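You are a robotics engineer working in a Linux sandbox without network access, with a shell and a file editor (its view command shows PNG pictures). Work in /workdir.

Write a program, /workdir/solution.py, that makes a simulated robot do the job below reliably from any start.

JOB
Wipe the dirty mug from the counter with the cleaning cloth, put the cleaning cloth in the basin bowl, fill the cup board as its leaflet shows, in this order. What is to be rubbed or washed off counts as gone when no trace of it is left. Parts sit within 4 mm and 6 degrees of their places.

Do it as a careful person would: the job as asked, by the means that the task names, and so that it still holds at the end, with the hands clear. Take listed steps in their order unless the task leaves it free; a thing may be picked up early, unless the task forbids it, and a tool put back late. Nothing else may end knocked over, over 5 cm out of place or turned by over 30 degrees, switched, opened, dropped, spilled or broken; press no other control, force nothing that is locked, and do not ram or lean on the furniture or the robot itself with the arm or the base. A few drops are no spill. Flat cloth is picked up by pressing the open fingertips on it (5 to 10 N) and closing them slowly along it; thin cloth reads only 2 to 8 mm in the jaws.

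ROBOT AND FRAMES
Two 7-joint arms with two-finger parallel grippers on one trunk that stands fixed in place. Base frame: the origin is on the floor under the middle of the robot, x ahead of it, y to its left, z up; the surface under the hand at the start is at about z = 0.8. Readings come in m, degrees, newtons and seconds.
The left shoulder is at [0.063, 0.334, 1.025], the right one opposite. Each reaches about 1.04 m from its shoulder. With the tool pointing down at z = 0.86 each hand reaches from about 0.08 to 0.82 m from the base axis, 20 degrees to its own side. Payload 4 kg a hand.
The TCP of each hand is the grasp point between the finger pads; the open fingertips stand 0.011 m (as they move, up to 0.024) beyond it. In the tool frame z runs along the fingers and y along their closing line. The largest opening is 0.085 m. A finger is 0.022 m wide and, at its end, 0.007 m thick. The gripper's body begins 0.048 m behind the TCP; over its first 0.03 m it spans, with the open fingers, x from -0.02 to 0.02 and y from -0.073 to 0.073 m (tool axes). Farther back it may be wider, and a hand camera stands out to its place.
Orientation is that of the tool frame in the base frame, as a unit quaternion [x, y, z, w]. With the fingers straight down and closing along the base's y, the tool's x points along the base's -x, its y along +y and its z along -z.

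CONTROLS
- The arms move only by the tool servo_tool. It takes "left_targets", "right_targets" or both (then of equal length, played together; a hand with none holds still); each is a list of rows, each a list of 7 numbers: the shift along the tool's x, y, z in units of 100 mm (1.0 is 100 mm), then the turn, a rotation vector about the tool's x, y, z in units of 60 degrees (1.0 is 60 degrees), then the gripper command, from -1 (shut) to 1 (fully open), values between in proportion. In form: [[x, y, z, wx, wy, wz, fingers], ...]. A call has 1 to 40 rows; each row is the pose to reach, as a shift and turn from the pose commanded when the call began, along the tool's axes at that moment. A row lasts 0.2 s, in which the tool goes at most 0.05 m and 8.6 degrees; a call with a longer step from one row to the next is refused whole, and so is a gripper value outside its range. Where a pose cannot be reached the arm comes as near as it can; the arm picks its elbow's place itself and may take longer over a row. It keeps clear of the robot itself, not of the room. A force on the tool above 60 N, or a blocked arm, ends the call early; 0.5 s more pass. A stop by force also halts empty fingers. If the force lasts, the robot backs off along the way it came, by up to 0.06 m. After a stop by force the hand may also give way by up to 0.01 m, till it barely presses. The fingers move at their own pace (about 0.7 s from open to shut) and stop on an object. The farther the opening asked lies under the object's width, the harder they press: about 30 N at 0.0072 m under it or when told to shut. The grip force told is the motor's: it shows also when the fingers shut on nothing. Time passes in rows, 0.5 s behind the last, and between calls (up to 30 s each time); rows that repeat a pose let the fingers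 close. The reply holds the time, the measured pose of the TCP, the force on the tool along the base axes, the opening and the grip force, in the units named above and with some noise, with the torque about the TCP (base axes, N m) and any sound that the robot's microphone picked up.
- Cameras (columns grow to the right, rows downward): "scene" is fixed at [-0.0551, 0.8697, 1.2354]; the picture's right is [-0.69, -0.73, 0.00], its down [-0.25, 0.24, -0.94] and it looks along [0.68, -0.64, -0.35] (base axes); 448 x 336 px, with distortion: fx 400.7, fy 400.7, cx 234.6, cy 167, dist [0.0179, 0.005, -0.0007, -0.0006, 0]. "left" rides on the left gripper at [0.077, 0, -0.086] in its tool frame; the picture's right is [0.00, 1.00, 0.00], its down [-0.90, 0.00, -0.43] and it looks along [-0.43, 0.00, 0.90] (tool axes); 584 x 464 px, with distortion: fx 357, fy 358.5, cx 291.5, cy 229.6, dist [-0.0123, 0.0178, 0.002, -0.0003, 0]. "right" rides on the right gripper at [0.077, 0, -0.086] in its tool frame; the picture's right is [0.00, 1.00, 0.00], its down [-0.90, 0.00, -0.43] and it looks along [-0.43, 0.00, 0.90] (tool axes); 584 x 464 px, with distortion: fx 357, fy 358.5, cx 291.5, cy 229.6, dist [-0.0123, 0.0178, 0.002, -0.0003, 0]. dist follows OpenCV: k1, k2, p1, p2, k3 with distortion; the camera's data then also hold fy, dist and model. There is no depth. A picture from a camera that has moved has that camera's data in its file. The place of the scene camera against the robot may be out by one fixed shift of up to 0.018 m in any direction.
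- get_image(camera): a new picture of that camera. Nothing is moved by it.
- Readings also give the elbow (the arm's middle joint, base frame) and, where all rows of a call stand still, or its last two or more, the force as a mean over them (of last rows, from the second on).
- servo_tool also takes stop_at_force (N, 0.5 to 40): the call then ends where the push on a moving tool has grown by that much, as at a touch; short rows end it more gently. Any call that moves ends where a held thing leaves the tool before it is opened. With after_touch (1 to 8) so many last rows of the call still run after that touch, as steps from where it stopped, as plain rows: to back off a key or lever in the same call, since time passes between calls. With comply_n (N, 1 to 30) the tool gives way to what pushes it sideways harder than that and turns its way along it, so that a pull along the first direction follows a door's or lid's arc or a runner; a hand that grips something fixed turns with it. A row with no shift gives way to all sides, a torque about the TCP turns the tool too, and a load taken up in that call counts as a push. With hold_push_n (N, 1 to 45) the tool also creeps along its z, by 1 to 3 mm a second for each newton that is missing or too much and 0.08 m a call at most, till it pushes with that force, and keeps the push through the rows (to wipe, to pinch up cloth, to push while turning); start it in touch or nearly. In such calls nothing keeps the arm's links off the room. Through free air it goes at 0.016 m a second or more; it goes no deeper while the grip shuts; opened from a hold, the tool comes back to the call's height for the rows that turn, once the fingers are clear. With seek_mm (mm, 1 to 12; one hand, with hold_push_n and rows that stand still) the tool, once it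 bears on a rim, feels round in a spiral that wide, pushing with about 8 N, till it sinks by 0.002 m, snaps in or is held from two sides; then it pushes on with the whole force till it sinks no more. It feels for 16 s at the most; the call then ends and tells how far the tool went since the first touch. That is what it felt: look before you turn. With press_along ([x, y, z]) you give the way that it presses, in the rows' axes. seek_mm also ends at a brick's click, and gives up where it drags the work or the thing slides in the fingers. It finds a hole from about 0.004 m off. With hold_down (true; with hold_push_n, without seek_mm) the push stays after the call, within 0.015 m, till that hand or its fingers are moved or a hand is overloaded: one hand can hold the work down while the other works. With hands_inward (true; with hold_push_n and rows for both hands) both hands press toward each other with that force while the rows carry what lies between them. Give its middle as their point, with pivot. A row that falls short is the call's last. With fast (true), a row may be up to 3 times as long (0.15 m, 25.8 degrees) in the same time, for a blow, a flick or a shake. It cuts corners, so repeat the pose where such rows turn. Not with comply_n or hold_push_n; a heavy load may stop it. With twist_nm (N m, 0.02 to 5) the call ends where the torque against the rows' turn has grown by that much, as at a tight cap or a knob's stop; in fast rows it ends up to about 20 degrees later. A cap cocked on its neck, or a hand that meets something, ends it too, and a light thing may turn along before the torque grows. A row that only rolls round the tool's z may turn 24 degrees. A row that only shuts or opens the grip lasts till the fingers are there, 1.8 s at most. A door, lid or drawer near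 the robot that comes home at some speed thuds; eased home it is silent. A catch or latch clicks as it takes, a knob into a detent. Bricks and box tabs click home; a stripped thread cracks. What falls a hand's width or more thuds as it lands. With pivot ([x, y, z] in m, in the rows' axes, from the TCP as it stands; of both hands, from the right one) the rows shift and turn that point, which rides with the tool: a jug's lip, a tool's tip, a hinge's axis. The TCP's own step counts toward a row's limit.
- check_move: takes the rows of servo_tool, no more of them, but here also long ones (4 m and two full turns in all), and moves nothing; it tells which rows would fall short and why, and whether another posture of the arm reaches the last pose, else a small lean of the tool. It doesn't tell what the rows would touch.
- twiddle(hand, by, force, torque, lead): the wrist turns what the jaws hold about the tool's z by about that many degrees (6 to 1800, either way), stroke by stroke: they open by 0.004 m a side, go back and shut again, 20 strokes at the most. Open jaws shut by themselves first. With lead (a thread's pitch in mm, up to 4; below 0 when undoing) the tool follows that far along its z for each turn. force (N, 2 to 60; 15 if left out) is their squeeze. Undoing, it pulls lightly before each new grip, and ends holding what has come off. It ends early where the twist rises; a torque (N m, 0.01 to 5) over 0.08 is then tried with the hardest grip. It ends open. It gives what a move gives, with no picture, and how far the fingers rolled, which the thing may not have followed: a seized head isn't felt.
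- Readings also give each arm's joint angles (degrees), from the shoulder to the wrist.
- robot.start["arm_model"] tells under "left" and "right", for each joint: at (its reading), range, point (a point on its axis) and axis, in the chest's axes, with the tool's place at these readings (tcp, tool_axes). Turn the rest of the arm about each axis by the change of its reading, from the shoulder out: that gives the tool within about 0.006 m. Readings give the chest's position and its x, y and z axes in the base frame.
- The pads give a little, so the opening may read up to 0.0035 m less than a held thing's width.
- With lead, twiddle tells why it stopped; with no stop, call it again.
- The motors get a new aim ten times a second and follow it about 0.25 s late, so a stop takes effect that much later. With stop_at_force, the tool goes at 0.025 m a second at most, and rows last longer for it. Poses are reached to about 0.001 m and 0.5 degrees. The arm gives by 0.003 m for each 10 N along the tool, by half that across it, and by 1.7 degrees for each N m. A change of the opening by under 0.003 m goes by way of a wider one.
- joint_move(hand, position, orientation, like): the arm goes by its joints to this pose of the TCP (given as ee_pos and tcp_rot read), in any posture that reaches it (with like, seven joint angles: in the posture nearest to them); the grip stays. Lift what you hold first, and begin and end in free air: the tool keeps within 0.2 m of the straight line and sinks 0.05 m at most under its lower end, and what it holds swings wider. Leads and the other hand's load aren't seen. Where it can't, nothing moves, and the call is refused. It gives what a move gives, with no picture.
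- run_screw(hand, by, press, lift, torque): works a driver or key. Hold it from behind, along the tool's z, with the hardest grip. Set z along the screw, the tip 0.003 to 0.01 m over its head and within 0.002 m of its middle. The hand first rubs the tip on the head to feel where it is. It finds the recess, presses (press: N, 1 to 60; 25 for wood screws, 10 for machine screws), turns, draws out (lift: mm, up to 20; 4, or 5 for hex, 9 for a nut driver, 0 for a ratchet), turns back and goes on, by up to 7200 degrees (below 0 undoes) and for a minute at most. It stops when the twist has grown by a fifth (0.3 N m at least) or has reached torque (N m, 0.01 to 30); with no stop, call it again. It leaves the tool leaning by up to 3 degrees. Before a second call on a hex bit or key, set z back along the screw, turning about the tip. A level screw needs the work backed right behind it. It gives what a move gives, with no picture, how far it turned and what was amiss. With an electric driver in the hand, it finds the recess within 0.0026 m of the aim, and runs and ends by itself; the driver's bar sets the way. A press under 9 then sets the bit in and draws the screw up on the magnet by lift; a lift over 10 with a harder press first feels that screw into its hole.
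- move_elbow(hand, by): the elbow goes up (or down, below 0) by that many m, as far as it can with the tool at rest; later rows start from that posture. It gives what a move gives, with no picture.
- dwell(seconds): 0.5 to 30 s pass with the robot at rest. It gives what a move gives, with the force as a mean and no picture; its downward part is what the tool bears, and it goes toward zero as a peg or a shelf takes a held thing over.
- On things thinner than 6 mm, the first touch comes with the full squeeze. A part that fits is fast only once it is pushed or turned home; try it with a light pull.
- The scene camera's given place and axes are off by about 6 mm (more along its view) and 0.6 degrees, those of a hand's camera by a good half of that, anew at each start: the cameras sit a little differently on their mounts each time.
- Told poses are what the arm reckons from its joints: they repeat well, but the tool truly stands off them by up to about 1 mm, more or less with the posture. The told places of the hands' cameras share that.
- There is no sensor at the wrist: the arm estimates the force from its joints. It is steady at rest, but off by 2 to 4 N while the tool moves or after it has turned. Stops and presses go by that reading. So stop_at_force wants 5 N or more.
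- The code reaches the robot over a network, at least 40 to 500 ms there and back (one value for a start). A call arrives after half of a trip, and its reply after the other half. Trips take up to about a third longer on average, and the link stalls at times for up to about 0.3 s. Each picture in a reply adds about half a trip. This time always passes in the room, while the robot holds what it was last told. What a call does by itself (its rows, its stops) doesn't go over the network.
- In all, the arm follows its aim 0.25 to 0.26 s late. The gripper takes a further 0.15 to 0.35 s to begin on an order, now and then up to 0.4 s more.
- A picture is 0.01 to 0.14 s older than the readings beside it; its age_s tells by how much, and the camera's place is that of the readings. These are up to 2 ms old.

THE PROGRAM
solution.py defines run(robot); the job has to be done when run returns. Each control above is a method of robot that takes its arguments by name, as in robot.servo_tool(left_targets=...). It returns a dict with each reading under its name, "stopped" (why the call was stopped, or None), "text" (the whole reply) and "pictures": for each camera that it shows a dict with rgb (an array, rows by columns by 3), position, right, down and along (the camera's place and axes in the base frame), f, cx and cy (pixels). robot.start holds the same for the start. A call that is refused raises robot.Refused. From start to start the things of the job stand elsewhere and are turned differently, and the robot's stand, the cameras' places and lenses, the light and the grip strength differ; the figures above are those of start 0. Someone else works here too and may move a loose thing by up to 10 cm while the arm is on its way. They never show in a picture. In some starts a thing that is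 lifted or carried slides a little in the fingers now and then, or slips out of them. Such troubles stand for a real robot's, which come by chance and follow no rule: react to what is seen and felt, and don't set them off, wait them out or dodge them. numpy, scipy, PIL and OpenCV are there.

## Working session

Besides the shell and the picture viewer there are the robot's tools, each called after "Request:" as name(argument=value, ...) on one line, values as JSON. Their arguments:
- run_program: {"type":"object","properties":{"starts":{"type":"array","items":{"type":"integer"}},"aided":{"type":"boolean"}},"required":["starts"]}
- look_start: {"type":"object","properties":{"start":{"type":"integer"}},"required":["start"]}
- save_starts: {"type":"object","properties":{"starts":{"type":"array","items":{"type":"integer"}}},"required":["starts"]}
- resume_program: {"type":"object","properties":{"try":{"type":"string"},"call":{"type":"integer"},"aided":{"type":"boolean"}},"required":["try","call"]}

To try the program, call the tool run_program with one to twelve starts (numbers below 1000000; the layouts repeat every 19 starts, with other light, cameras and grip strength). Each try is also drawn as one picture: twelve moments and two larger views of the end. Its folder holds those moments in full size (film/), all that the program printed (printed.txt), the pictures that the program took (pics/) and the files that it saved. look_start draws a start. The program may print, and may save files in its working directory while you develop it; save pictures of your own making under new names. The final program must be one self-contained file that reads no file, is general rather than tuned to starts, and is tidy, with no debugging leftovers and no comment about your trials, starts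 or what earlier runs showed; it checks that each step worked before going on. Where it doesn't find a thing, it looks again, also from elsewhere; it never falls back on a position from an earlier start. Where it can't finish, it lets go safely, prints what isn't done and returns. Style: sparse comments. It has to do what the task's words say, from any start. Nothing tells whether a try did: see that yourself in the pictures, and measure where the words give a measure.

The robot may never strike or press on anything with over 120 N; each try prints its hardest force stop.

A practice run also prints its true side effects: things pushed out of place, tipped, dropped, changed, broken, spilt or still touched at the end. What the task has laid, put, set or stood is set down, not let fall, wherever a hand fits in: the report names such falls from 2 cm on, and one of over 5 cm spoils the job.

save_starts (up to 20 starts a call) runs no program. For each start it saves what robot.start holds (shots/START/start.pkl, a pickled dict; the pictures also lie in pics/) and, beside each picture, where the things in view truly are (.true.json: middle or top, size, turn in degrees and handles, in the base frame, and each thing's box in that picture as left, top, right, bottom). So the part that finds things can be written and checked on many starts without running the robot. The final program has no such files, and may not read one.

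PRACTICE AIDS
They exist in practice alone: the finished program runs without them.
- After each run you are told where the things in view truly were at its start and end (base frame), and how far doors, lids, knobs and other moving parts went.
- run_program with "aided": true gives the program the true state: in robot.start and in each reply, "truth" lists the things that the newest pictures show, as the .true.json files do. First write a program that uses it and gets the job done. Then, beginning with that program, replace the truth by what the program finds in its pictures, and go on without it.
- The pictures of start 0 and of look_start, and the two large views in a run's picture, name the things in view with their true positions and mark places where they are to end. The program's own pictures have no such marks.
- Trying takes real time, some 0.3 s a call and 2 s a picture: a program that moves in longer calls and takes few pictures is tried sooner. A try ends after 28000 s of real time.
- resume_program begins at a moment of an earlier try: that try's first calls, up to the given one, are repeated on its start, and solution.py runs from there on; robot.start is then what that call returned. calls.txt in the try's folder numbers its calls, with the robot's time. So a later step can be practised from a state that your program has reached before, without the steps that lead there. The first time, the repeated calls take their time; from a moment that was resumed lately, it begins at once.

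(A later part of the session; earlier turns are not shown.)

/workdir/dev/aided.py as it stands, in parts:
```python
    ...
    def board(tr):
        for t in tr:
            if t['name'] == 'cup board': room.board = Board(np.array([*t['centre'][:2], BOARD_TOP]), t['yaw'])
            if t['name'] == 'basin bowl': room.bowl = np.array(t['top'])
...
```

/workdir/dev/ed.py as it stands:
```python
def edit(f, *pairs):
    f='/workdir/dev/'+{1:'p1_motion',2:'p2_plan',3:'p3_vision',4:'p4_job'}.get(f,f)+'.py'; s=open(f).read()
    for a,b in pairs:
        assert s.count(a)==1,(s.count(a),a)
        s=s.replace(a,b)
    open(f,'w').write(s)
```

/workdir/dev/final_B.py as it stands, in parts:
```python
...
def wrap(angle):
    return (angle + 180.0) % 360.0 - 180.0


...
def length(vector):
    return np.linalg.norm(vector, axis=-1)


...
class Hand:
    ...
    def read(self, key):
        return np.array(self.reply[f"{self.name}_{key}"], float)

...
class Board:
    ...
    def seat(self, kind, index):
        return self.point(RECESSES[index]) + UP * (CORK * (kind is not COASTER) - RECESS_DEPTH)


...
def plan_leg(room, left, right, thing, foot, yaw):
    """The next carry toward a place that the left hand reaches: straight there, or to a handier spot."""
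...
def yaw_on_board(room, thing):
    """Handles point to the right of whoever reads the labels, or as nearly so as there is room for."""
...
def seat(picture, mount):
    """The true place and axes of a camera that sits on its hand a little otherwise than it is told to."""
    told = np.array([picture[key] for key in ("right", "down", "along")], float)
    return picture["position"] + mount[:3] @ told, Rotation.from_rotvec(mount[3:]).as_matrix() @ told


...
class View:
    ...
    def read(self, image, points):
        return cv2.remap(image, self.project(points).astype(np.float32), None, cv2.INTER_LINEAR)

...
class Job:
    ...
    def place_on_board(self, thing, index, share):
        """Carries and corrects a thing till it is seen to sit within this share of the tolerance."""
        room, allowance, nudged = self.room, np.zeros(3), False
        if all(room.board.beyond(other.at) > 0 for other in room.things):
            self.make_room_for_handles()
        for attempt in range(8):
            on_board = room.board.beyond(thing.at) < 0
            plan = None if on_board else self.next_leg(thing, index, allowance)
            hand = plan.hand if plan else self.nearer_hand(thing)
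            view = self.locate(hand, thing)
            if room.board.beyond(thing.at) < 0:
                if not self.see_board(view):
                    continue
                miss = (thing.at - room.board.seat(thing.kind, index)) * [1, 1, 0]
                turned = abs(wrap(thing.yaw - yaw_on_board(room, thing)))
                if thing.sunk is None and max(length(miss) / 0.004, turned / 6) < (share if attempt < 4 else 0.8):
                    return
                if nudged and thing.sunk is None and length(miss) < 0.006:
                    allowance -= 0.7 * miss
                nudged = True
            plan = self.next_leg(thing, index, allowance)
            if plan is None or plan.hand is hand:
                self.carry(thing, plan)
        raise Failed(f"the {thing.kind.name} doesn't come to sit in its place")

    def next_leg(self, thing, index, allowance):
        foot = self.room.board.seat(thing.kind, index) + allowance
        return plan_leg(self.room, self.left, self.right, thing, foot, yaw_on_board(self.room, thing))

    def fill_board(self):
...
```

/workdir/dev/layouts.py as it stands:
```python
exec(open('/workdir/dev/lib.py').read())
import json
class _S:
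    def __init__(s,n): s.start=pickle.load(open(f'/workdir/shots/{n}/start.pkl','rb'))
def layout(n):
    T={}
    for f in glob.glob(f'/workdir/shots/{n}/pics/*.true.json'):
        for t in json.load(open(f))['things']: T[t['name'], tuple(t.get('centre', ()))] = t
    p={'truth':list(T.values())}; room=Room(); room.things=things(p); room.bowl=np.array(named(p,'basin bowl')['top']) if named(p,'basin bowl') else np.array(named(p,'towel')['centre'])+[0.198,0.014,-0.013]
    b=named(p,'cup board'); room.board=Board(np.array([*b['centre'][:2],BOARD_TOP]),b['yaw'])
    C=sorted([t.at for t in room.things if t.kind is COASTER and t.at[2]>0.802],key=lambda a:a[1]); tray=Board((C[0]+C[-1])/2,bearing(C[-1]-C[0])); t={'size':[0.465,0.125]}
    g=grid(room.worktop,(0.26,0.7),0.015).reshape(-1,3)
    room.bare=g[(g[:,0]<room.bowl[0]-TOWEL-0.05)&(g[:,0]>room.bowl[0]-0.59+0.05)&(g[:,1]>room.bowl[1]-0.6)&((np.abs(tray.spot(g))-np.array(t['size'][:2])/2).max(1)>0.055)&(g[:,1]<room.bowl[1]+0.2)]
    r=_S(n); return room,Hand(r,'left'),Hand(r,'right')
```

```bash
cd /workdir; cat dev/p2_plan.py; cat dev/ed.py; cat dev/build.sh
```

```text
@dataclass(frozen=True)
class Kind:
    """A vessel's measures, how deep its rim is pinched (bite) and how well it has to show (clarity)."""

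    name: str
    radius: float
    floor: float
    height: float
    wall: float
    cant: float
    bite: float
    clarity: float
    handle: float = 0.0


COASTER = Kind("coaster", 0.046, 0.043, 0.017, 0.0017, 0.0, 0.0105, 0.36)
CREAM_MUG = Kind("cream mug", 0.0465, 0.0345, 0.088, 0.0035, 6.4, 0.03, 0.28, 0.084)
GREY_MUG = Kind("grey mug", 0.0453, 0.0335, 0.087, 0.0035, 6.0, 0.03, 0.28, 0.083)
CLEAR_GLASS = Kind("clear glass", 0.0373, 0.0285, 0.085, 0.0018, 5.4, 0.03, 0.21)
SMOKED_GLASS = Kind("smoked glass", 0.0394, 0.0315, 0.087, 0.0018, 4.5, 0.03, 0.25)
MUGS, GLASSES = (GREY_MUG, CREAM_MUG), (SMOKED_GLASS, CLEAR_GLASS)  # the darker one first
HANDLE_BAR = np.array([[0.053, 0.07], [0.057, 0.07], [0.061, 0.069], [0.065, 0.067], [0.069, 0.064], [0.073, 0.06]])

BOARD_HALF, BOARD_TOP = np.array([0.13, 0.14]), COUNTER + 0.02
RECESSES = np.array([[-0.0675, 0.079], [0.0675, 0.079], [-0.0675, -0.056], [0.0675, -0.056]])
RECESS_RADIUS, RECESS_DEPTH, CORK = 0.048, 0.006, 0.004
LABELS = (CREAM_MUG, GREY_MUG, CLEAR_GLASS, SMOKED_GLASS)
BASIN_MIDDLE, BASIN_HALF, BASIN_TOP = np.array([0.035, 0.0]), np.array([0.225, 0.25]), COUNTER + 0.125
BOWL_FLOOR, BOWL_HALF, TAP_TOP = COUNTER + 0.028, np.array([0.07, 0.17]), COUNTER + 0.33
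PLUG, PLUG_RADIUS, TOWEL, TRAY = np.array([0.04, 0.0, 0.003]), 0.03, 0.33, 0.003
PINCH_OPENING, CLOSE, WIPE_HEIGHT = 0.03, 0.17, 0.062
CLOTH_MIDDLE, CLOTH_CLEAR = COUNTER + 0.015, COUNTER + 0.32

# Balls in the tool frame, as x, y, z and radius.
HAND_BALLS = np.array(
    [[0, side * y, z, r] for side in (1, -1) for y, z, r in
     ((0.017, 0.012, 0.013), (0.022, -0.008, 0.014), (0.032, -0.03, 0.018), (0.047, -0.06, 0.022))]
    + [[0, 0, -z, 0.047] for z in (0.1, 0.15, 0.2, 0.25, 0.31)]
    + [[0.08, y, -0.1, 0.028] for y in (-0.015, 0.015)])


@dataclass(eq=False)
class Thing:
    kind: Kind
    at: np.ndarray
    yaw: float = 0.0
    sunk: float = None  # the bearing of its low side, if it stands askew
    slid: bool = False

    @property
    def top(self):
        return self.at + UP * self.kind.height

    def discs(self):
        """Its outline from above, as distance along the handle and radius."""
        reach = self.kind.handle
        return [(0.0, self.kind.radius)] + [(reach - back, 0.008) for back in (0.008, 0.022) if reach]


@dataclass
class Board:
    at: np.ndarray
    yaw: float

    def point(self, spot):
        spot = np.asarray(spot, float)
        return self.at + spot[..., :1] * heading(self.yaw) + spot[..., 1:] * heading(self.yaw + 90)

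    def spot(self, point):
        return (point - self.at) @ heading(self.yaw + np.array([0.0, 90.0])).T

    def beyond(self, point):
        return (np.abs(self.spot(point)) - BOARD_HALF).max(-1)

    def seat(self, kind, index):
        return self.point(RECESSES[index]) + UP * (CORK * (kind is not COASTER) - RECESS_DEPTH)


class Room:
    """What stands where, and how far a hand or a carried thing keeps off it."""

    def __init__(self):
        self.things, self.bare = [], None
        self.bowl = self.board = self.board_place = self.cloth = None

    @property
    def cups(self):
        return [thing for thing in self.things if thing.kind is not COASTER]

    @property
    def worktop(self):
        """The middle of the counter in front of the basin."""
        return np.array([self.bowl[0] - 0.39, self.bowl[1], COUNTER])

    def move_board(self, board):
        for thing in self.things:
            if self.board.beyond(thing.at) < 0:
                thing.at = at_height(board.point(self.board.spot(thing.at)), thing.at[2])
                thing.yaw += board.yaw - self.board.yaw
        self.board = board

    def stand(self, thing, point):
        seat = min((self.board.seat(thing.kind, index) for index in range(4)), key=lambda seat: apart(seat, point))
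        ground = BOARD_TOP if self.board.beyond(point) < 0 else COUNTER + TRAY * (thing.kind is COASTER)
        thing.at = at_height(point, seat[2] if apart(seat, point) < 0.012 else ground)

    def neighbour(self, thing, points):
        """How far it is from each point to the nearest other thing."""
        return np.min([apart(points, other.at) + 0.03 * (other.kind is COASTER)
                       for other in self.things if other is not thing], axis=0)

    def free_spots(self, thing):
        return self.bare[(self.neighbour(thing, self.bare) > 0.125) & (self.board.beyond(self.bare) > 0.06)]

    def in_bowl(self, point):
        return (np.abs(point - self.bowl)[..., :2] < BOWL_HALF).all(-1)

    def off_basin(self, points):
        outside = np.abs(points[..., :2] - self.bowl[:2] - BASIN_MIDDLE) - BASIN_HALF + 0.05
        return length(np.maximum(outside, 0)) - 0.05

    def gap(self, points, across, below, skip):
        def off(aside, top):
            return np.maximum(aside - across, points[..., 2] - below - top)

        if self.bowl is None:
            return points[..., 2] - below - BASIN_TOP
        x, y, z = np.moveaxis(points - at_height(self.bowl, COUNTER), -1, 0)
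        basin = off(self.off_basin(points), BASIN_TOP)
        leaflet = off(np.maximum(0.5 * z - 0.03 - x, BASIN_HALF[1] - y), TAP_TOP)
        gaps = [basin, leaflet, off(np.maximum(0.04 - x, y - BASIN_HALF[1]), TAP_TOP)]
        for thing in self.things:
            if thing is not skip:
                gaps += [off(apart(points, thing.at + out * heading(thing.yaw)) - radius, thing.top[2])
                         for out, radius in thing.discs()]
        return np.min(gaps, axis=0)

    def hand_gap(self, poses, skip=None):
        points = poses[..., None, :3] + HAND_BALLS[:, :3] @ np.swapaxes(axes(poses), -1, -2)
        return self.gap(points, HAND_BALLS[:, 3], HAND_BALLS[:, 3], skip).min(-1)

    def thing_gap(self, thing, feet, yaws):
        return np.min([self.gap(feet + out * heading(yaws), radius, 0.0, thing)
                       for out, radius in thing.discs()], axis=0)


def pinch_pose(kind, foot, yaw, side, tilt):
    """The pose that pinches the rim, with the thing's middle to the left (side 1) or right of the hand."""
    yaw = np.asarray(yaw, float)
    pose = np.zeros(yaw.shape + (6,))
    pose[..., 3], pose[..., 4], pose[..., 5] = yaw, tilt, side * kind.cant
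    depth = kind.bite * 2 / 3
    radius = kind.radius - kind.wall / 2 - depth * np.tan(np.radians(kind.cant)) - PAD_HALF ** 2 / (4 * kind.radius)
    corner = PAD_HALF * abs(np.sin(np.radians(tilt)))
    contact = foot + UP * (kind.height - depth + corner) - side * radius * heading(yaw + 90)
    pose[..., :3] = contact - axes(pose)[..., 2] * (FINGERTIP + depth - kind.bite)
    return pose


@dataclass
class Plan:
    cost: float
    hand: Hand
    take: np.ndarray
    put: np.ndarray
    route: np.ndarray = None


def pinch_costs(room, hand, thing, foot, yaws, side, tilt):
    poses = pinch_pose(thing.kind, foot, yaws, side, tilt)
    gap = room.hand_gap(poses, thing)
    cost = hand.strain(poses) + hand.strain(shifted(poses, UP * 0.05))
    return poses, cost + np.where(gap < 0.002, np.inf, 3 * np.maximum(1 - gap / 0.025, 0) ** 2)


def plan_carry(room, hand, thing, foot, yaw, extra=0.0, start=None):
    """The easiest rim pinch that takes a thing to a place, or None."""
    start, kind, best = start or thing, thing.kind, None
    yaws = start.yaw + np.arange(0.0, 360.0, 7.5)
    for side in (1, -1):
        for tilt in (0, 8, 14, 20, 27):
            takes, take_cost = pinch_costs(room, hand, thing, start.at, yaws, side, tilt)
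            puts, put_cost = pinch_costs(room, hand, thing, foot, yaws + yaw - start.yaw, side, tilt)
            takes, puts = hand.unwound(takes), hand.unwound(puts)
            take_cost += np.abs(takes[:, 3] - hand.outward(start.at)) / 400
            if start.sunk is not None:
                take_cost += np.abs(wrap(yaws - side * 90 - start.sunk)) / 10
            cost = take_cost[:, None] + put_cost + np.abs(takes[:, 3:4] - puts[:, 3]) / 300
            cost += extra + tilt / 15 + 2 * (kind is COASTER and tilt > 15)
            if kind is not COASTER:  # a cup that comes loose ahead of the fingers is pushed over by them
                cost += 1.5 * np.maximum(heading((takes[:, 3:4] + puts[:, 3]) / 2 + side * 90) @ (foot - start.at), 0)
            if kind.handle:
                off_handle = np.abs(wrap(yaws - side * 90 - start.yaw)) > 40
                cost[~np.diag(off_handle)] = np.inf
            i, j = np.unravel_index(cost.argmin(), cost.shape)
            if cost[i, j] < (best.cost if best else np.inf):
                best = Plan(cost[i, j], hand, takes[i], puts[j])
    return best


def carried(thing, take, poses):
    """Where a thing that was pinched at `take` is, and how it is turned, with the hand at these poses."""
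    arm, turned = thing.at - take[:3], poses[..., 3] - take[3]
    return poses[..., :3] + UP * arm[2] + length(arm[:2]) * heading(bearing(arm) + turned), wrap(thing.yaw + turned)


def plan_route(room, thing, plan):
    """Poses that carry a thing round the others, as low and as straight as can be, or None."""
    start, end = (np.hstack([carried(thing, plan.take, pose)[0], pose[3:]]) for pose in (plan.take, plan.put))
    detours = np.vstack([np.zeros(3), *(out * heading(np.arange(0.0, 360.0, 22.5)) for out in (0.06, 0.13, 0.21))])

    def stretch(a, b):
        feet = between(a, b, 0.01, 2.7)
        least = np.interp(room.board.beyond(feet[:, :3]), [0.05, 0.11], [BOARD_TOP + 0.042, COUNTER + 0.048])
        feet[:, 2] = np.maximum(least, COUNTER + height)
        return shifted(feet, feet[:, :3] - carried(thing, plan.take, feet)[0])

    def passes(a, b):
        poses = stretch(a, b)
        feet, yaws = carried(thing, plan.take, poses)
        gap = np.minimum(room.thing_gap(thing, feet, yaws), room.hand_gap(poses, thing))
        away = [apart(feet, tip) + np.abs(poses[:, 3] - tip[3]) / 1000 for tip in (start, end)]
        needed = np.minimum(margin, 0.25 * np.minimum(*away) - 0.002)
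        return (gap > needed).all() and np.isfinite(plan.hand.strain(poses)).all()

    for height, margin in ((0.0, 0.015), (0.0, 0.006), (0.11, 0.012), (0.135, 0.005)):
        outs, ins = ([via for via in (shifted(tip, d) for d in detours) if passes(tip, via)] for tip in (start, end))
        pairs = [(a, b) for a in outs for b in ins]
        for a, b in sorted(pairs, key=lambda p: apart(start, p[0]) + 0.9 * apart(*p) + apart(p[1], end))[:600]:
            if passes(a, b):
                legs = zip([start, start, a, b], [start, a, b, end])
                return np.vstack([stretch(*leg)[::-2][::-1] for leg in legs])
    return None


def easiest(room, thing, plans):
    """The easiest of these plans for which there is a route, or None."""
    for plan in sorted(filter(None, plans), key=lambda plan: plan.cost)[:6]:
        plan.route = plan_route(room, thing, plan)
        if plan.route is not None:
            return plan
    return None


def plan_leg(room, left, right, thing, foot, yaw):
    """The next carry toward a place that the left hand reaches: straight there, or to a handier spot."""
    direct = easiest(room, thing, [plan_carry(room, left, thing, foot, yaw)])
    if direct and (direct.cost < 3 or room.board.beyond(thing.at) < 0):
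        return direct
    plans, spots = [direct], room.free_spots(thing)
    handy = (left.shoulder + right.shoulder) / 2 + [0.4, -0.08, 0.0]
    for spot in spots[np.argsort(apart(spots, handy) - np.minimum(room.neighbour(thing, spots), 0.17))][:9:4]:
        for turned in np.arange(0.0, 360.0, 30.0) if thing.kind.handle else [thing.yaw]:
            onward = plan_carry(room, left, thing, foot, yaw, start=Thing(thing.kind, spot, turned))
            if onward:
                plans += [plan_carry(room, hand, thing, spot, turned, onward.cost + 2) for hand in (left, right)]
    return easiest(room, thing, plans)


def handle_poses(foot, yaw):
    """Over a mug's handle and on it, with the hand and its camera leaning away from the mug."""
    pose = np.zeros(np.shape(foot)[:-1] + (6,))
    pose[..., :3], pose[..., 3:] = foot + 0.075 * heading(yaw) + 0.062 * UP, [yaw, -30, 0]
    return shifted(pose, -0.06 * axes(pose)[..., 2]), pose


def wiping_cost(room, left, right, mug, feet, yaw):
    """How awkward it is to hold a mug there with the left hand while the right one works in it."""
    over, hold = handle_poses(feet, yaw)
    gap = room.hand_gap(hold, mug)
    inside = np.concatenate([feet + UP * WIPE_HEIGHT, np.zeros_like(feet)], -1)
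    cost = left.strain(over) + left.strain(hold) + right.strain(inside) + right.strain(at_height(inside, CLOTH_CLEAR))
    cost += 3 * np.maximum(1 - gap / 0.03, 0) + 40 * np.maximum(0.16 - room.neighbour(mug, feet), 0)
    return cost + np.where((gap < 0.003) | (wrap(yaw) < 35), np.inf, abs(wrap(yaw - 100)) / 45)


def plan_wiping_place(room, left, right, mug):
    """A carry to a place that will do even if the mug comes to stand a little otherwise."""
    spots, yaws = np.vstack([mug.at, room.free_spots(mug)]), np.arange(45.0, 101.0, 5.0)
    errors = [(0.006 * heading(angle), turn) for angle in (0.0, 90.0, 180.0, 270.0) for turn in (-4, 4)]
    costs = np.max([[wiping_cost(room, left, right, mug, spots + shift, yaw + turn) for yaw in yaws]
                    for shift, turn in errors], axis=0) + 4 * apart(spots, mug.at)
    best = zip(*np.unravel_index(np.argsort(costs, axis=None)[:24:2], costs.shape))
    return easiest(room, mug, [plan_carry(room, hand, mug, spots[j], yaws[i], 2 * costs[i, j])
                               for i, j in best for hand in (left, right) if not hand.holds])


def plan_aside(room, left, right, cup):
    """A carry that takes a cup out of the part of the counter where both hands work."""
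    spots = room.free_spots(cup)
    costs = np.abs(apart(spots, left.shoulder) - 0.95) - 5 * np.minimum(room.neighbour(cup, spots), 0.17)
    return easiest(room, cup, [plan_carry(room, right, cup, spots[index], yaw, 10 * costs[index])
                               for index in np.argsort(costs)[:12:3] for yaw in (cup.yaw, -90.0, 0.0)])


def handle_gaps(room, board, turn=0.0):
    """How far the mugs' handles would keep off the basin and the leaflet."""
    bare = Room()
    bare.bowl = room.bowl
    return [bare.thing_gap(Thing(kind, board.at), board.seat(kind, index), board.yaw + turn)
            for index, kind in enumerate(LABELS) if kind.handle]


def yaw_on_board(room, thing):
    """Handles point to the right of whoever reads the labels, or as nearly so as there is room for."""
    if not thing.kind.handle:
        return thing.yaw
    turns = np.array(sorted(range(-90, 91, 2), key=abs))
    fits = handle_gaps(room, room.board, turns)[LABELS.index(thing.kind)] > 0
    return room.board.yaw + turns[fits.argmax()]


def plan_slide(room, hand):
    """The least shift of the board that makes room for the handles and keeps it near its place."""
    shifts = np.mgrid[-0.02:0.001:0.004, 0:0.046:0.001, 0:1].reshape(3, -1).T
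    board = Board(room.board.at + shifts, room.board.yaw)
    farthest = np.max([apart(board.point(recess), hand.shoulder) for recess in RECESSES], axis=0)
    cost = 100 * np.maximum(0.009 - np.min(handle_gaps(room, board), axis=0), 0)
    cost += 3 * np.maximum(farthest - 0.73, 0) + length(shifts) + 1000 * (apart(board.at, room.board_place) > 0.045)
    return shifts[cost.argmin()]


def plan_look(room, hand, point, height, turn=0.0, handle=None):
    """A pose with the camera right over a point, or as nearly so as the arm allows."""
    ahead = hand.outward(point)
    options = np.array([(back, swing, tilt) for back in (0.0, -0.04, 0.04, 0.08, 0.14)
                        for swing in range(-75, 76, 25) for tilt in (4, 11, 18, 25, 33, 42)])
    poses = np.array([lens_at(point + UP * height - back * heading(ahead), ahead + turn + swing, tilt)
                      for back, swing, tilt in options])
    cost = hand.strain(poses) + np.abs(options - [0, 0, 20]) @ [100, 1 / 120, 1 / 25]
    cost += 50 * (room.hand_gap(poses) < 0.025)
    if handle is not None:
        cost += 2 * (np.abs(np.abs(wrap(handle - poses[:, 3])) - 125) < 30)
    return poses[cost.argmin()] if cost.min() < 50 else None


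def plan_reach(room, hand, point, tilt):
    """An easy pose at a point, with the fingers closing across the counter."""
    options = np.array([(yaw, lean) for yaw in range(-60, 61, 15) for lean in range(0, 66, 5)])
    poses = np.array([pose_at(point, yaw, lean) for yaw, lean in options])
    cost = hand.strain(poses) + np.abs(options - [0, tilt]) @ [1 / 60, 1 / 40] + 5 * (room.hand_gap(poses) < 0.025)
    return poses[cost.argmin()]
def edit(f, *pairs):
    f='/workdir/dev/'+{1:'p1_motion',2:'p2_plan',3:'p3_vision',4:'p4_job'}.get(f,f)+'.py'; s=open(f).read()
    for a,b in pairs:
        assert s.count(a)==1,(s.count(a),a)
        s=s.replace(a,b)
    open(f,'w').write(s)
#!/bin/sh
cd /workdir
if [ -n "$1" ]; then cat dev/p1_motion.py dev/p2_plan.py dev/p3_vision.py dev/p4_job.py "$@" > solution.py
else cat dev/p1_motion.py dev/p2_plan.py dev/p3_vision.py dev/p4_job.py | grep -v '"DBG' > solution.py; fi
python3 -m py_compile solution.py && wc -l solution.py
```

```bash
cd /workdir; python3 - <<'E'
exec(open('/workdir/dev/ed.py').read())
edit(4,
("room, allowance, nudged = self.room, np.zeros(3), False","room, allowance, nudged = self.room, np.zeros(4), False"),
("""                turned = abs(wrap(thing.yaw - yaw_on_board(room, thing)))
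""","""                turned = wrap(thing.yaw - yaw_on_board(room, thing))
"""),
("""                if thing.sunk is None and max(length(miss) / 0.004, turned / 6) < (share if attempt < 4 else 0.8):
                    return
                if nudged and thing.sunk is None and length(miss) < 0.006:
                    allowance -= 0.7 * miss
""","""                if thing.sunk is None and max(length(miss) / 0.004, abs(turned) / 6) < (share if attempt < 4 else 0.8):
                    return
                if nudged and thing.sunk is None and length(miss) < 0.006 and abs(turned) < 15:
                    allowance -= 0.7 * np.append(miss, turned)
"""),
("""        foot = self.room.board.seat(thing.kind, index) + allowance
        return plan_leg(self.room, self.left, self.right, thing, foot, yaw_on_board(self.room, thing))
""","""        foot, yaw = self.room.board.seat(thing.kind, index), yaw_on_board(self.room, thing)
        return plan_leg(self.room, self.left, self.right, thing, foot + allowance[:3], yaw + allowance[3])
"""))
E
dev/build.sh; cp solution.py dev/final_C.py; diff dev/final_B.py solution.py; awk 'length>120' solution.py | wc -l; (timeout 500 python3 dev/fake.py 14:board,slip4,late 2>&1 | tail -25)
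```

```text
1345 solution.py
1288c1288
<         room, allowance, nudged = self.room, np.zeros(3), False
---
>         room, allowance, nudged = self.room, np.zeros(4), False
1300,1301c1300,1301
<                 turned = abs(wrap(thing.yaw - yaw_on_board(room, thing)))
<                 if thing.sunk is None and max(length(miss) / 0.004, turned / 6) < (share if attempt < 4 else 0.8):
---
>                 turned = wrap(thing.yaw - yaw_on_board(room, thing))
>                 if thing.sunk is None and max(length(miss) / 0.004, abs(turned) / 6) < (share if attempt < 4 else 0.8):
1303,1304c1303,1304
<                 if nudged and thing.sunk is None and length(miss) < 0.006:
<                     allowance -= 0.7 * miss
---
>                 if nudged and thing.sunk is None and length(miss) < 0.006 and abs(turned) < 15:
>                     allowance -= 0.7 * np.append(miss, turned)
1312,1313c1312,1313
<         foot = self.room.board.seat(thing.kind, index) + allowance
<         return plan_leg(self.room, self.left, self.right, thing, foot, yaw_on_board(self.room, thing))
---
>         foot, yaw = self.room.board.seat(thing.kind, index), yaw_on_board(self.room, thing)
>         return plan_leg(self.room, self.left, self.right, thing, foot + allowance[:3], yaw + allowance[3])
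0
===== 14:board,slip4,late
---- released grey mug drop 0.0005
!!!! TROUBLE slip4
Trouble: the cleaning cloth is not in the fingers
!!!! TROUBLE board
---- released coaster drop 0.0005
---- released coaster drop 0.0005
---- released coaster drop 0.0005
---- released coaster drop -0.0035
!!!! TROUBLE late
---- released cream mug drop 0.0
---- released grey mug drop 0.0
---- released smoked glass drop 0.0005
---- released clear glass drop 0.0005
Done.
END time 632 dirt 0 cloth True board 0.121 off [np.float64(1.1), np.float64(1.3), np.float64(0.1), np.float64(0.3), np.float64(1.4), np.float64(1.1), np.float64(0.3), np.float64(0.3)] left over []
```

```bash
cd /workdir; cat dev/p3_vision.py
```

```text
DIRECTIONS, CIRCLE = np.arange(0.0, 180.0, 10.0), np.arange(2.0, 360.0, 5.0)
LIFTS, FORWARD = (-0.0055, 0.0, 0.0055), np.eye(6)[2]


def grid(middle, half, step):
    x, y = (np.arange(-n, n + 1) * step for n in np.round(np.broadcast_to(half, 2) / step))
    return middle + np.stack(np.broadcast_arrays(x[:, None], y, 0.0), -1)


def polar(middle, radii, angles=CIRCLE):
    return middle + np.asarray(radii)[:, None] * heading(angles)[:, None]


def peak(scores):
    return np.unravel_index(np.argmax(scores), np.shape(scores))


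def tones(rgb):
    """Brightness and warmth, on a scale on which the grain is about even."""
    red, green, blue = np.moveaxis(np.log(rgb + 20), -1, 0)
    return np.stack([(red + green + blue) / 3, (red - blue) / 3], -1)


def seat(picture, mount):
    """The true place and axes of a camera that sits on its hand a little otherwise than it is told to."""
    told = np.array([picture[key] for key in ("right", "down", "along")], float)
    return picture["position"] + mount[:3] @ told, Rotation.from_rotvec(mount[3:]).as_matrix() @ told


def take_view(hand):
    pose, half = hand.measured(), hand.gap / 2
    tip = FINGERTIP - 7 * half ** 2
    finger = [(half - 0.004, tip + 0.002), (half + 0.012, tip + 0.002),
              (half - 0.004, tip - 0.06), (half + 0.036, tip - 0.06)]
    knuckle = [(half + 0.03, tip - 0.04), (0.08, -0.06), (0.01, -0.06), (half, tip - 0.04)]
    parts = np.array([[[x, side * y, z] for y, z in part for x in (-0.014, 0.014)]
                      for part in (finger, knuckle) for side in (1, -1)])
    picture = hand.robot.get_image(camera=hand.name)["pictures"][hand.name]
    return View(picture, hand.mount, pose[:3] + parts @ axes(pose).T)


class View:
    """A hand camera's picture, to be read at points of the room."""

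    def __init__(self, picture, mount, fingers):
        self.picture, self.mount, self.fingers = picture, mount, fingers
        self.lens, self.frame = seat(picture, mount)
        self.rgb = np.asarray(picture["rgb"], np.float32)
        self.clear = np.full(self.rgb.shape[:2], 255, np.uint8)
        for part in fingers:
            self.hide(part)
        self.past_fingers = self.clear.copy()

    def remounted(self, mount):
        return View(self.picture, mount, self.fingers)

    def project(self, points):
        picture, local = self.picture, (points - self.lens) @ self.frame.T
        x, y = np.moveaxis(local[..., :2] / np.maximum(local[..., 2:], 0.01), -1, 0)
        k1, k2, p1, p2, k3 = picture["dist"]
        square = np.minimum(x * x + y * y, 1.5)
        stretch = 1 + square * (k1 + square * (k2 + square * k3)) + 2 * (p1 * y + p2 * x)
        return np.stack([picture["f"] * (x * stretch + p2 * square) + picture["cx"],
                         picture["fy"] * (y * stretch + p1 * square) + picture["cy"]], -1)

    def read(self, image, points):
        return cv2.remap(image, self.project(points).astype(np.float32), None, cv2.INTER_LINEAR)

    def colours(self, points):
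        return self.read(self.rgb, points)

    def sees(self, points):
        return self.read(self.clear, points) == 255

    def hide(self, points):
        cv2.fillConvexPoly(self.clear, cv2.convexHull(self.project(points).reshape(-1, 2).astype(np.int32)), 0)

    def hide_things(self, things):
        for thing in things:
            self.hide(np.array([polar(end, [thing.kind.radius + 0.008]) for end in (thing.at, thing.top)]))
        return self

    @cached_property
    def plan_view(self):
        """The picture that the camera would take looking straight down: its corner's slopes and its pixels."""
        step = 1 / self.picture["f"]
        points = grid(self.lens - UP, 1.3, 10 * step)
        seen = points[self.sees(points)]
        points = grid((seen.min(0) + seen.max(0)) / 2, np.ptp(seen[:, :2], axis=0) / 2 + 10 * step, step)
        return (points[0, 0] - self.lens)[:2], self.project(points).astype(np.float32)

    def from_above(self, image):
        return cv2.remap(image, self.plan_view[1], None, cv2.INTER_LINEAR)

    @cached_property
    def edges(self):
        """For each direction, how clearly a sharp edge lies across it, from 0 to 255 whatever its contrast."""
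        seen = ndimage.binary_erosion(self.from_above(self.past_fingers) == 255, iterations=6)
        image, spots, energy = tones(self.from_above(self.rgb)), grid(np.zeros(3), 11, 1.0), []
        for angle in DIRECTIONS:
            across, along = spots @ heading(angle), spots @ heading(angle + 90)
            slope = cv2.filter2D(image, -1, across * np.exp(-0.5 * (across / 1.2) ** 2 - 0.5 * (along / 5) ** 2))
            energy.append(slope[..., 0] ** 2 + slope[..., 1] ** 2)
        grain = np.median([layer[seen][::7] for layer in energy[::3]]) + 1e-9
        edges = np.empty((len(energy), *seen.shape), np.uint8)
        for index, layer in enumerate(energy):
            sharp = np.maximum(layer - 0.8 * cv2.GaussianBlur(layer * seen, (0, 0), 5), 0) * seen
            edges[index] = 255 * sharp / (layer + 4 * (energy[index - len(energy) // 2] + grain))
        return edges

    def in_plan(self, points):
        slopes = (points[..., :2] - self.lens[:2]) / (self.lens[2] - points[..., 2:])
        return (slopes - self.plan_view[0]) * self.picture["f"]

    def edge_at(self, points, normals):
        layers = np.broadcast_to(np.round(normals / 10) % len(DIRECTIONS), points.shape[:-1])
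        where = [layers, *np.moveaxis(self.in_plan(points), -1, 0)]
        return ndimage.map_coordinates(self.edges, where, np.float32, order=1) / 255

    def rings(self, middles, radii):
        """For a level ring round each point: the mean edge on it, and the share of it that is in sight."""
        scale = self.picture["f"] / (self.lens[2] - middles[0, 0, 2])
        shifts = np.round(polar(0, radii)[..., :2] * scale).astype(int)
        reach, (rows, columns) = np.abs(shifts).max(), self.edges.shape[1:]
        clear = np.pad(self.from_above(self.clear) == 255, reach)
        edges = np.pad(self.edges, ((0, 0), (reach, reach), (reach, reach))) * clear
        total = np.zeros((2, rows, columns), np.float32)
        for angle, spots in zip(CIRCLE, shifts + reach):
            windows = [np.s_[i:i + rows, j:j + columns] for i, j in spots]
            layer = edges[round(angle / 10) % len(DIRECTIONS)]
            total[0] += np.maximum(layer[windows[0]], layer[windows[-1]])
            total[1] += clear[windows[0]]
        total[0] /= 255
        where = self.in_plan(middles)[..., ::-1].astype(np.float32)
        return np.maximum([cv2.remap(part, where, None, cv2.INTER_CUBIC) for part in total], 0) / len(CIRCLE)


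def ring_scores(views, middles, *radii):
    edge, sight = sum(view.rings(middles, radii) for view in views)
    return edge / (sight + 0.2)


def vessel_scores(views, kind, feet):
    """How well rim and floor show over each point, at the best of the heights by which it may be out."""
    return np.max([0.65 * ring_scores(views, feet + UP * (lift + kind.height), kind.radius, kind.radius - kind.wall)
                   + 0.35 * ring_scores(views, feet + UP * (lift + CORK), kind.floor) for lift in LIFTS], axis=0)


def find_bowl(view, near, within):
    """The middle of the basin's floor, from the round plug in it."""
    spots = grid(near + PLUG, within, 0.001)
    scores = ring_scores([view], spots, PLUG_RADIUS)
    return spots[peak(scores)] - PLUG, scores.max()


def board_outline():
    """Points on the edges of the board and its recesses, with the directions across these edges."""
    spots = [middle + RECESS_RADIUS * heading(CIRCLE[::2])[:, :2] for middle in RECESSES]
    normals = [CIRCLE[::2]] * len(RECESSES)
    for angle in (0.0, 90.0, 180.0, 270.0):
        spots.append((heading(angle) + np.linspace(-0.9, 0.9, 36)[:, None] * heading(angle + 90))[:, :2] * BOARD_HALF)
        normals.append(np.full(36, angle))
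    return np.vstack(spots), np.hstack(normals)


def board_edges(view, board, within):
    """The clearest edge near each point of the outline, how clear it is, and whether it is in sight."""
    spots, normals = board_outline()
    offsets = np.linspace(-within, within, 41)
    points = polar(board.point(spots)[:, None], offsets, normals + board.yaw)
    edges = view.edge_at(points, normals[:, None] + board.yaw) * (1 - 0.5 * (offsets / within) ** 2)
    seen = view.sees(points).all(1)
    return points[np.arange(len(points)), edges.argmax(1)], seen * edges.max(1), seen


def fit_board(views, board, within, calibrate=False):
    """The board's pose that fits the views best and, if asked for, how the camera sits on the hand."""
    spots, normals = board_outline()
    slack = np.array([0.003] * 3 + [0.005] * 3)
    sightings = [board_edges(view, board, within) for view in views]

    def unpack(values):
        mount = values[3:] * slack if calibrate else views[0].mount
        return Board(board.at + values[:3] * [0.004, 0.004, 0], board.yaw + values[2]), mount

    def errors(values):
        guess, mount = unpack(values)
        out = [values]
        for view, (points, clarity, _) in zip(views, sightings):
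            lens, frame = seat(view.picture, mount)
            rays = (points - view.lens) @ view.frame.T @ frame
            hits = lens + rays * (BOARD_TOP - lens[2]) / rays[:, 2:]
            off = ((hits - guess.point(spots)) * heading(normals + guess.yaw)).sum(1)
            out.append(0.25 * clarity * (clarity > 0.3) * np.arcsinh(off / 0.0003))
        return np.hstack(out)

    start = [0, 0, 0, *(views[0].mount / slack if calibrate else [])]
    return unpack(least_squares(errors, start).x)


def calibrate_on_board(views, board):
    for within in (0.011, 0.004, 0.002):
        board, mount = fit_board(views, board, within, calibrate=True)
        views = [view.remounted(mount) for view in views]
    return board, mount


def track_board(view, board):
    """The board's pose close to the known one, and how far the picture speaks for it (above 0) or against it."""
    for within in (0.005, 0.002):
        board = fit_board([view], board, within)[0]
    _, clarity, seen = board_edges(view, board, 0.001)
    return board, (clarity[seen] - 0.3).sum()


def find_board(view, near, within, yaws):
    step, margin = 0.003, 66
    spots, (outline, normals) = grid(near, within + margin * step, step / 3), board_outline()
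    edges = [ndimage.maximum_filter(view.edge_at(spots, angle), 5)[::3, ::3] for angle in DIRECTIONS]
    size, scores = len(edges[0]) - 2 * margin, []
    for yaw in yaws:
        corners = np.round(Board(np.zeros(3), yaw).point(outline) / step).astype(int) + margin
        layers = np.round((normals + yaw) / 10).astype(int) % len(DIRECTIONS)
        scores.append(sum(edges[layer][i:i + size, j:j + size] for (i, j, _), layer in zip(corners, layers)))
    turn, i, j = peak(scores)
    return track_board(view, Board(spots[::3, ::3][i + margin, j + margin], wrap(yaws[turn])))


def shows_labels(view, board):
    """Whether there is writing below the recesses, as there is if the board is taken the right way round."""
    strips = [board.point(recess + grid([0, -0.0625, 0], (0.04, 0.004), 0.001)[..., :2]) for recess in RECESSES]
    return np.abs(np.diff([tones(view.colours(strip))[..., 0].mean(1) for strip in strips])).mean() > 0.025


def calibrate_on_cups(room, views):
    """The shift of the camera along its view by which the cups' rims fall together in its overviews."""
    def match(lead):
        feet = grid(room.worktop - lead * views[0].frame[2], (0.26, 0.75), 0.0015)
        return sum(ring_scores(views, feet + UP * kind.height, kind.radius, kind.radius - kind.wall).max()
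                   for kind in LABELS)

    return FORWARD * max(np.arange(-0.02, 0.021, 0.002), key=match)


def find_things(room, views, families, known):
    """One thing of each family in a hand's overviews, the clearest first, where nothing else stands."""
    feet, families, found = grid(room.worktop, (0.26, 0.75), 0.0015), list(families), []
    for view in views:
        view.hide(room.board.point((BOARD_HALF + 0.005) * [[1, 1], [1, -1], [-1, 1], [-1, -1]]))
    while families:
        views = [view.hide_things(known + found) for view in views]
        kinds = list(set(sum(families, ())))
        scores = np.array([vessel_scores(views, kind, feet) for kind in kinds])
        for thing in known + found:
            scores[:, apart(feet, thing.at) < 0.072] = 0
        index, *spot = peak(scores)
        print("DBG found", kinds[index].name, scores.max())
        if scores.max() < kinds[index].clarity:
            raise Failed(f"a {kinds[index].name.split()[-1]} is not to be seen")
        found.append(Thing(kinds[index], feet[tuple(spot)].copy()))
        families.remove(next(family for family in families if kinds[index] in family))
    return found


def tell_apart(views, cups):
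    for family in (MUGS, GLASSES):
        pair = [cup for cup in cups if cup.kind in family]
        pair.sort(key=lambda cup: shade(min(views, key=lambda view: apart(view.lens, cup.at)), cup))
        pair[0].kind, pair[1].kind = family


def shade(view, thing):
    """How bright a vessel's inside is against what lies round it."""
    inside, outside = (view.colours(polar(thing.top, thing.kind.radius + offsets)).sum(-1)
                       for offsets in (np.linspace(-0.032, -0.004, 10), np.array([0.004, 0.008])))
    return np.median(inside) / (np.percentile(outside, 65) + 1)


def find_vessel(room, view, thing, within):
    """Where a thing stands near its known place, and how well it shows."""
    kind, feet = thing.kind, grid(thing.at, within, 0.001)
    scores = vessel_scores([view], kind, feet) + 0.04 * (apart(feet, thing.at) < 0.012)
    for other in room.things:
        if other is not thing and (other.kind is COASTER) == (kind is COASTER):
            scores[apart(feet, other.at) < 0.06] = 0
    for recess in empty_recesses(view, room.board) if kind is COASTER else []:
        scores[apart(feet, recess) < 0.015] = 0
    return feet[peak(scores)].copy(), scores.max()


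def empty_recesses(view, board):
    """A recess is as wide as a coaster, but lighter than its cork."""
    seats = [board.seat(COASTER, index) for index in range(len(RECESSES))]
    return [point for point in seats if shade(view, Thing(COASTER, point)) > 0.82]


def centre_vessel(view, thing):
    kind, feet = thing.kind, grid(thing.at, 0.004, 0.00025)

    def ring(height, least, most):
        return np.max([view.edge_at(feet[..., None, :] + UP * height + radius * heading(CIRCLE), CIRCLE).mean(-1)
                       for radius in np.arange(least, most, 0.0005)], axis=0)

    rim = ring(kind.height, kind.radius - kind.wall, kind.radius + 0.0012)
    return feet[peak(ring(CORK, kind.floor - 0.001, kind.floor + 0.0022) + rim / 2)].copy()


def find_low_side(view, cup):
    """The way in which a cup's rim stands aside from its floor, or None if it stands upright."""
    floors = grid(cup.at + UP * CORK, 0.03, 0.001)
    scores = np.max([ring_scores([view], floors + UP * lift, cup.kind.floor) for lift in (0.0, 0.008)], axis=0)
    floor = floors[peak(scores + 0.05 * (apart(floors, cup.at) < 0.005))]
    return bearing(cup.at - floor) if apart(cup.at, floor) > 0.0055 else None


def has_slid(view, cup):
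    """Whether the rim of a held cup is gone from where it was pinched, or shows better farther down."""
    kind, scores = cup.kind, []
    for drop in np.arange(-0.009, 0.031, 0.003):
        rim = polar(cup.top - UP * drop, [kind.radius, kind.radius - kind.wall])
        edges = view.edge_at(grid(0, 0.004, 0.0005)[:, :, None, None] + rim, CIRCLE[:, None]).max(-1)
        scores.append(edges[..., view.sees(rim)[:, 0]].mean(-1).max())
    return max(scores[:8]) < max(0.8 * max(scores[8:]), kind.clarity * (kind in MUGS))


def find_handle(room, view, mug):
    yaws = np.arange(-180.0, 180.0, 0.5)
    bar = polar(mug.at, HANDLE_BAR[:, 0], yaws) + UP * HANDLE_BAR[:, 1:]
    sides = [np.max([view.edge_at(bar + side * half * heading(yaws + 90)[:, None], yaws[:, None] + 90).mean(1)
                     for half in (0.0055, 0.006, 0.0065)], axis=0) for side in (1, -1)]
    scores = ndimage.gaussian_filter1d(np.sqrt((sides[0] + 0.05) * (sides[1] + 0.05)), 1, mode="wrap")
    scores[room.gap(bar[:, 3], 0.0, 0.0, mug) < 0] = 0
    return yaws[scores.argmax()]


def find_cloth(room, view, near, within):
    """The middle of a dull, crumpled patch in the bowl or on the counter, and how creased it is."""
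    spots = grid(near, within, 0.002)
    seen = ndimage.binary_erosion(view.sees(spots), iterations=4)
    light = tones(view.read(cv2.GaussianBlur(view.rgb, (0, 0), 1), spots))[..., 0]
    dull = seen & (np.abs(light - np.percentile(light, 75) + 0.5) < 0.35)
    slope = ndimage.gaussian_filter(light, 1, (1, 0)) + 1j * ndimage.gaussian_filter(light, 1, (0, 1))
    folds = dull * slope ** 2 / (np.abs(slope) ** 2 + 0.012 ** 2)
    creased = ndimage.gaussian_filter(np.abs(folds), 11) - np.abs(ndimage.gaussian_filter(folds, 11))
    creased *= room.in_bowl(spots) | (room.off_basin(spots) > 0.02)
    patches = ndimage.label(creased >= 0.4 * creased.max())[0]
    return spots[patches == patches[peak(creased)]].mean(0), creased.max()


def bare_counter(room, views):
    """Points of the counter with nothing flat lying on them, far enough from its edge to stand a cup on."""
    spots, votes = grid(room.worktop, (0.26, 0.75), 0.005), 0
    for view in views:
        seen = view.hide_things(room.cups).sees(spots)
        tone = tones(view.read(cv2.GaussianBlur(view.rgb, (0, 0), 2), spots))
        bright = tone[..., 0] > np.percentile(tone[seen, 0], 50)
        usual = (np.abs(tone - np.median(tone[seen & bright], axis=0)) < [0.33, 0.045]).all(-1)
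        votes += seen * (usual - 0.5)
    bare = votes > 0
    counter = (bare.mean(1, keepdims=True) > 0.2) & (spots[..., 0] < room.bowl[0] - TOWEL)
    for cup in room.cups:
        bare |= apart(spots, cup.at) < np.where(votes == 0, 0.085, cup.kind.radius)
    bare = ndimage.binary_closing(bare, np.ones((7, 7))) & counter
    return spots[::3, ::3][ndimage.distance_transform_edt(bare, 0.005)[::3, ::3] > 0.05]


def stain(view, mug):
    """How much browner the inside of a mug is than the light in the room, from about 0 to 1."""
    wall = polar(mug.at, np.linspace(0.035, 0.039, 12)) + UP * np.linspace(0.025, 0.06, 12)[:, None]
    mouth = wall + (view.lens - wall) * (mug.top - wall)[..., 2:] / (view.lens - wall)[..., 2:]
    seen = view.sees(wall) & (apart(mouth, mug.at) < mug.kind.radius - 0.009)
    if not seen.any():
        raise Failed("the inside of the mug is not in sight")
    red, _, blue = view.colours(wall)[seen].mean(0) / np.percentile(view.rgb, 75, axis=(0, 1))
    return (red - blue) / (red + 0.04)
```

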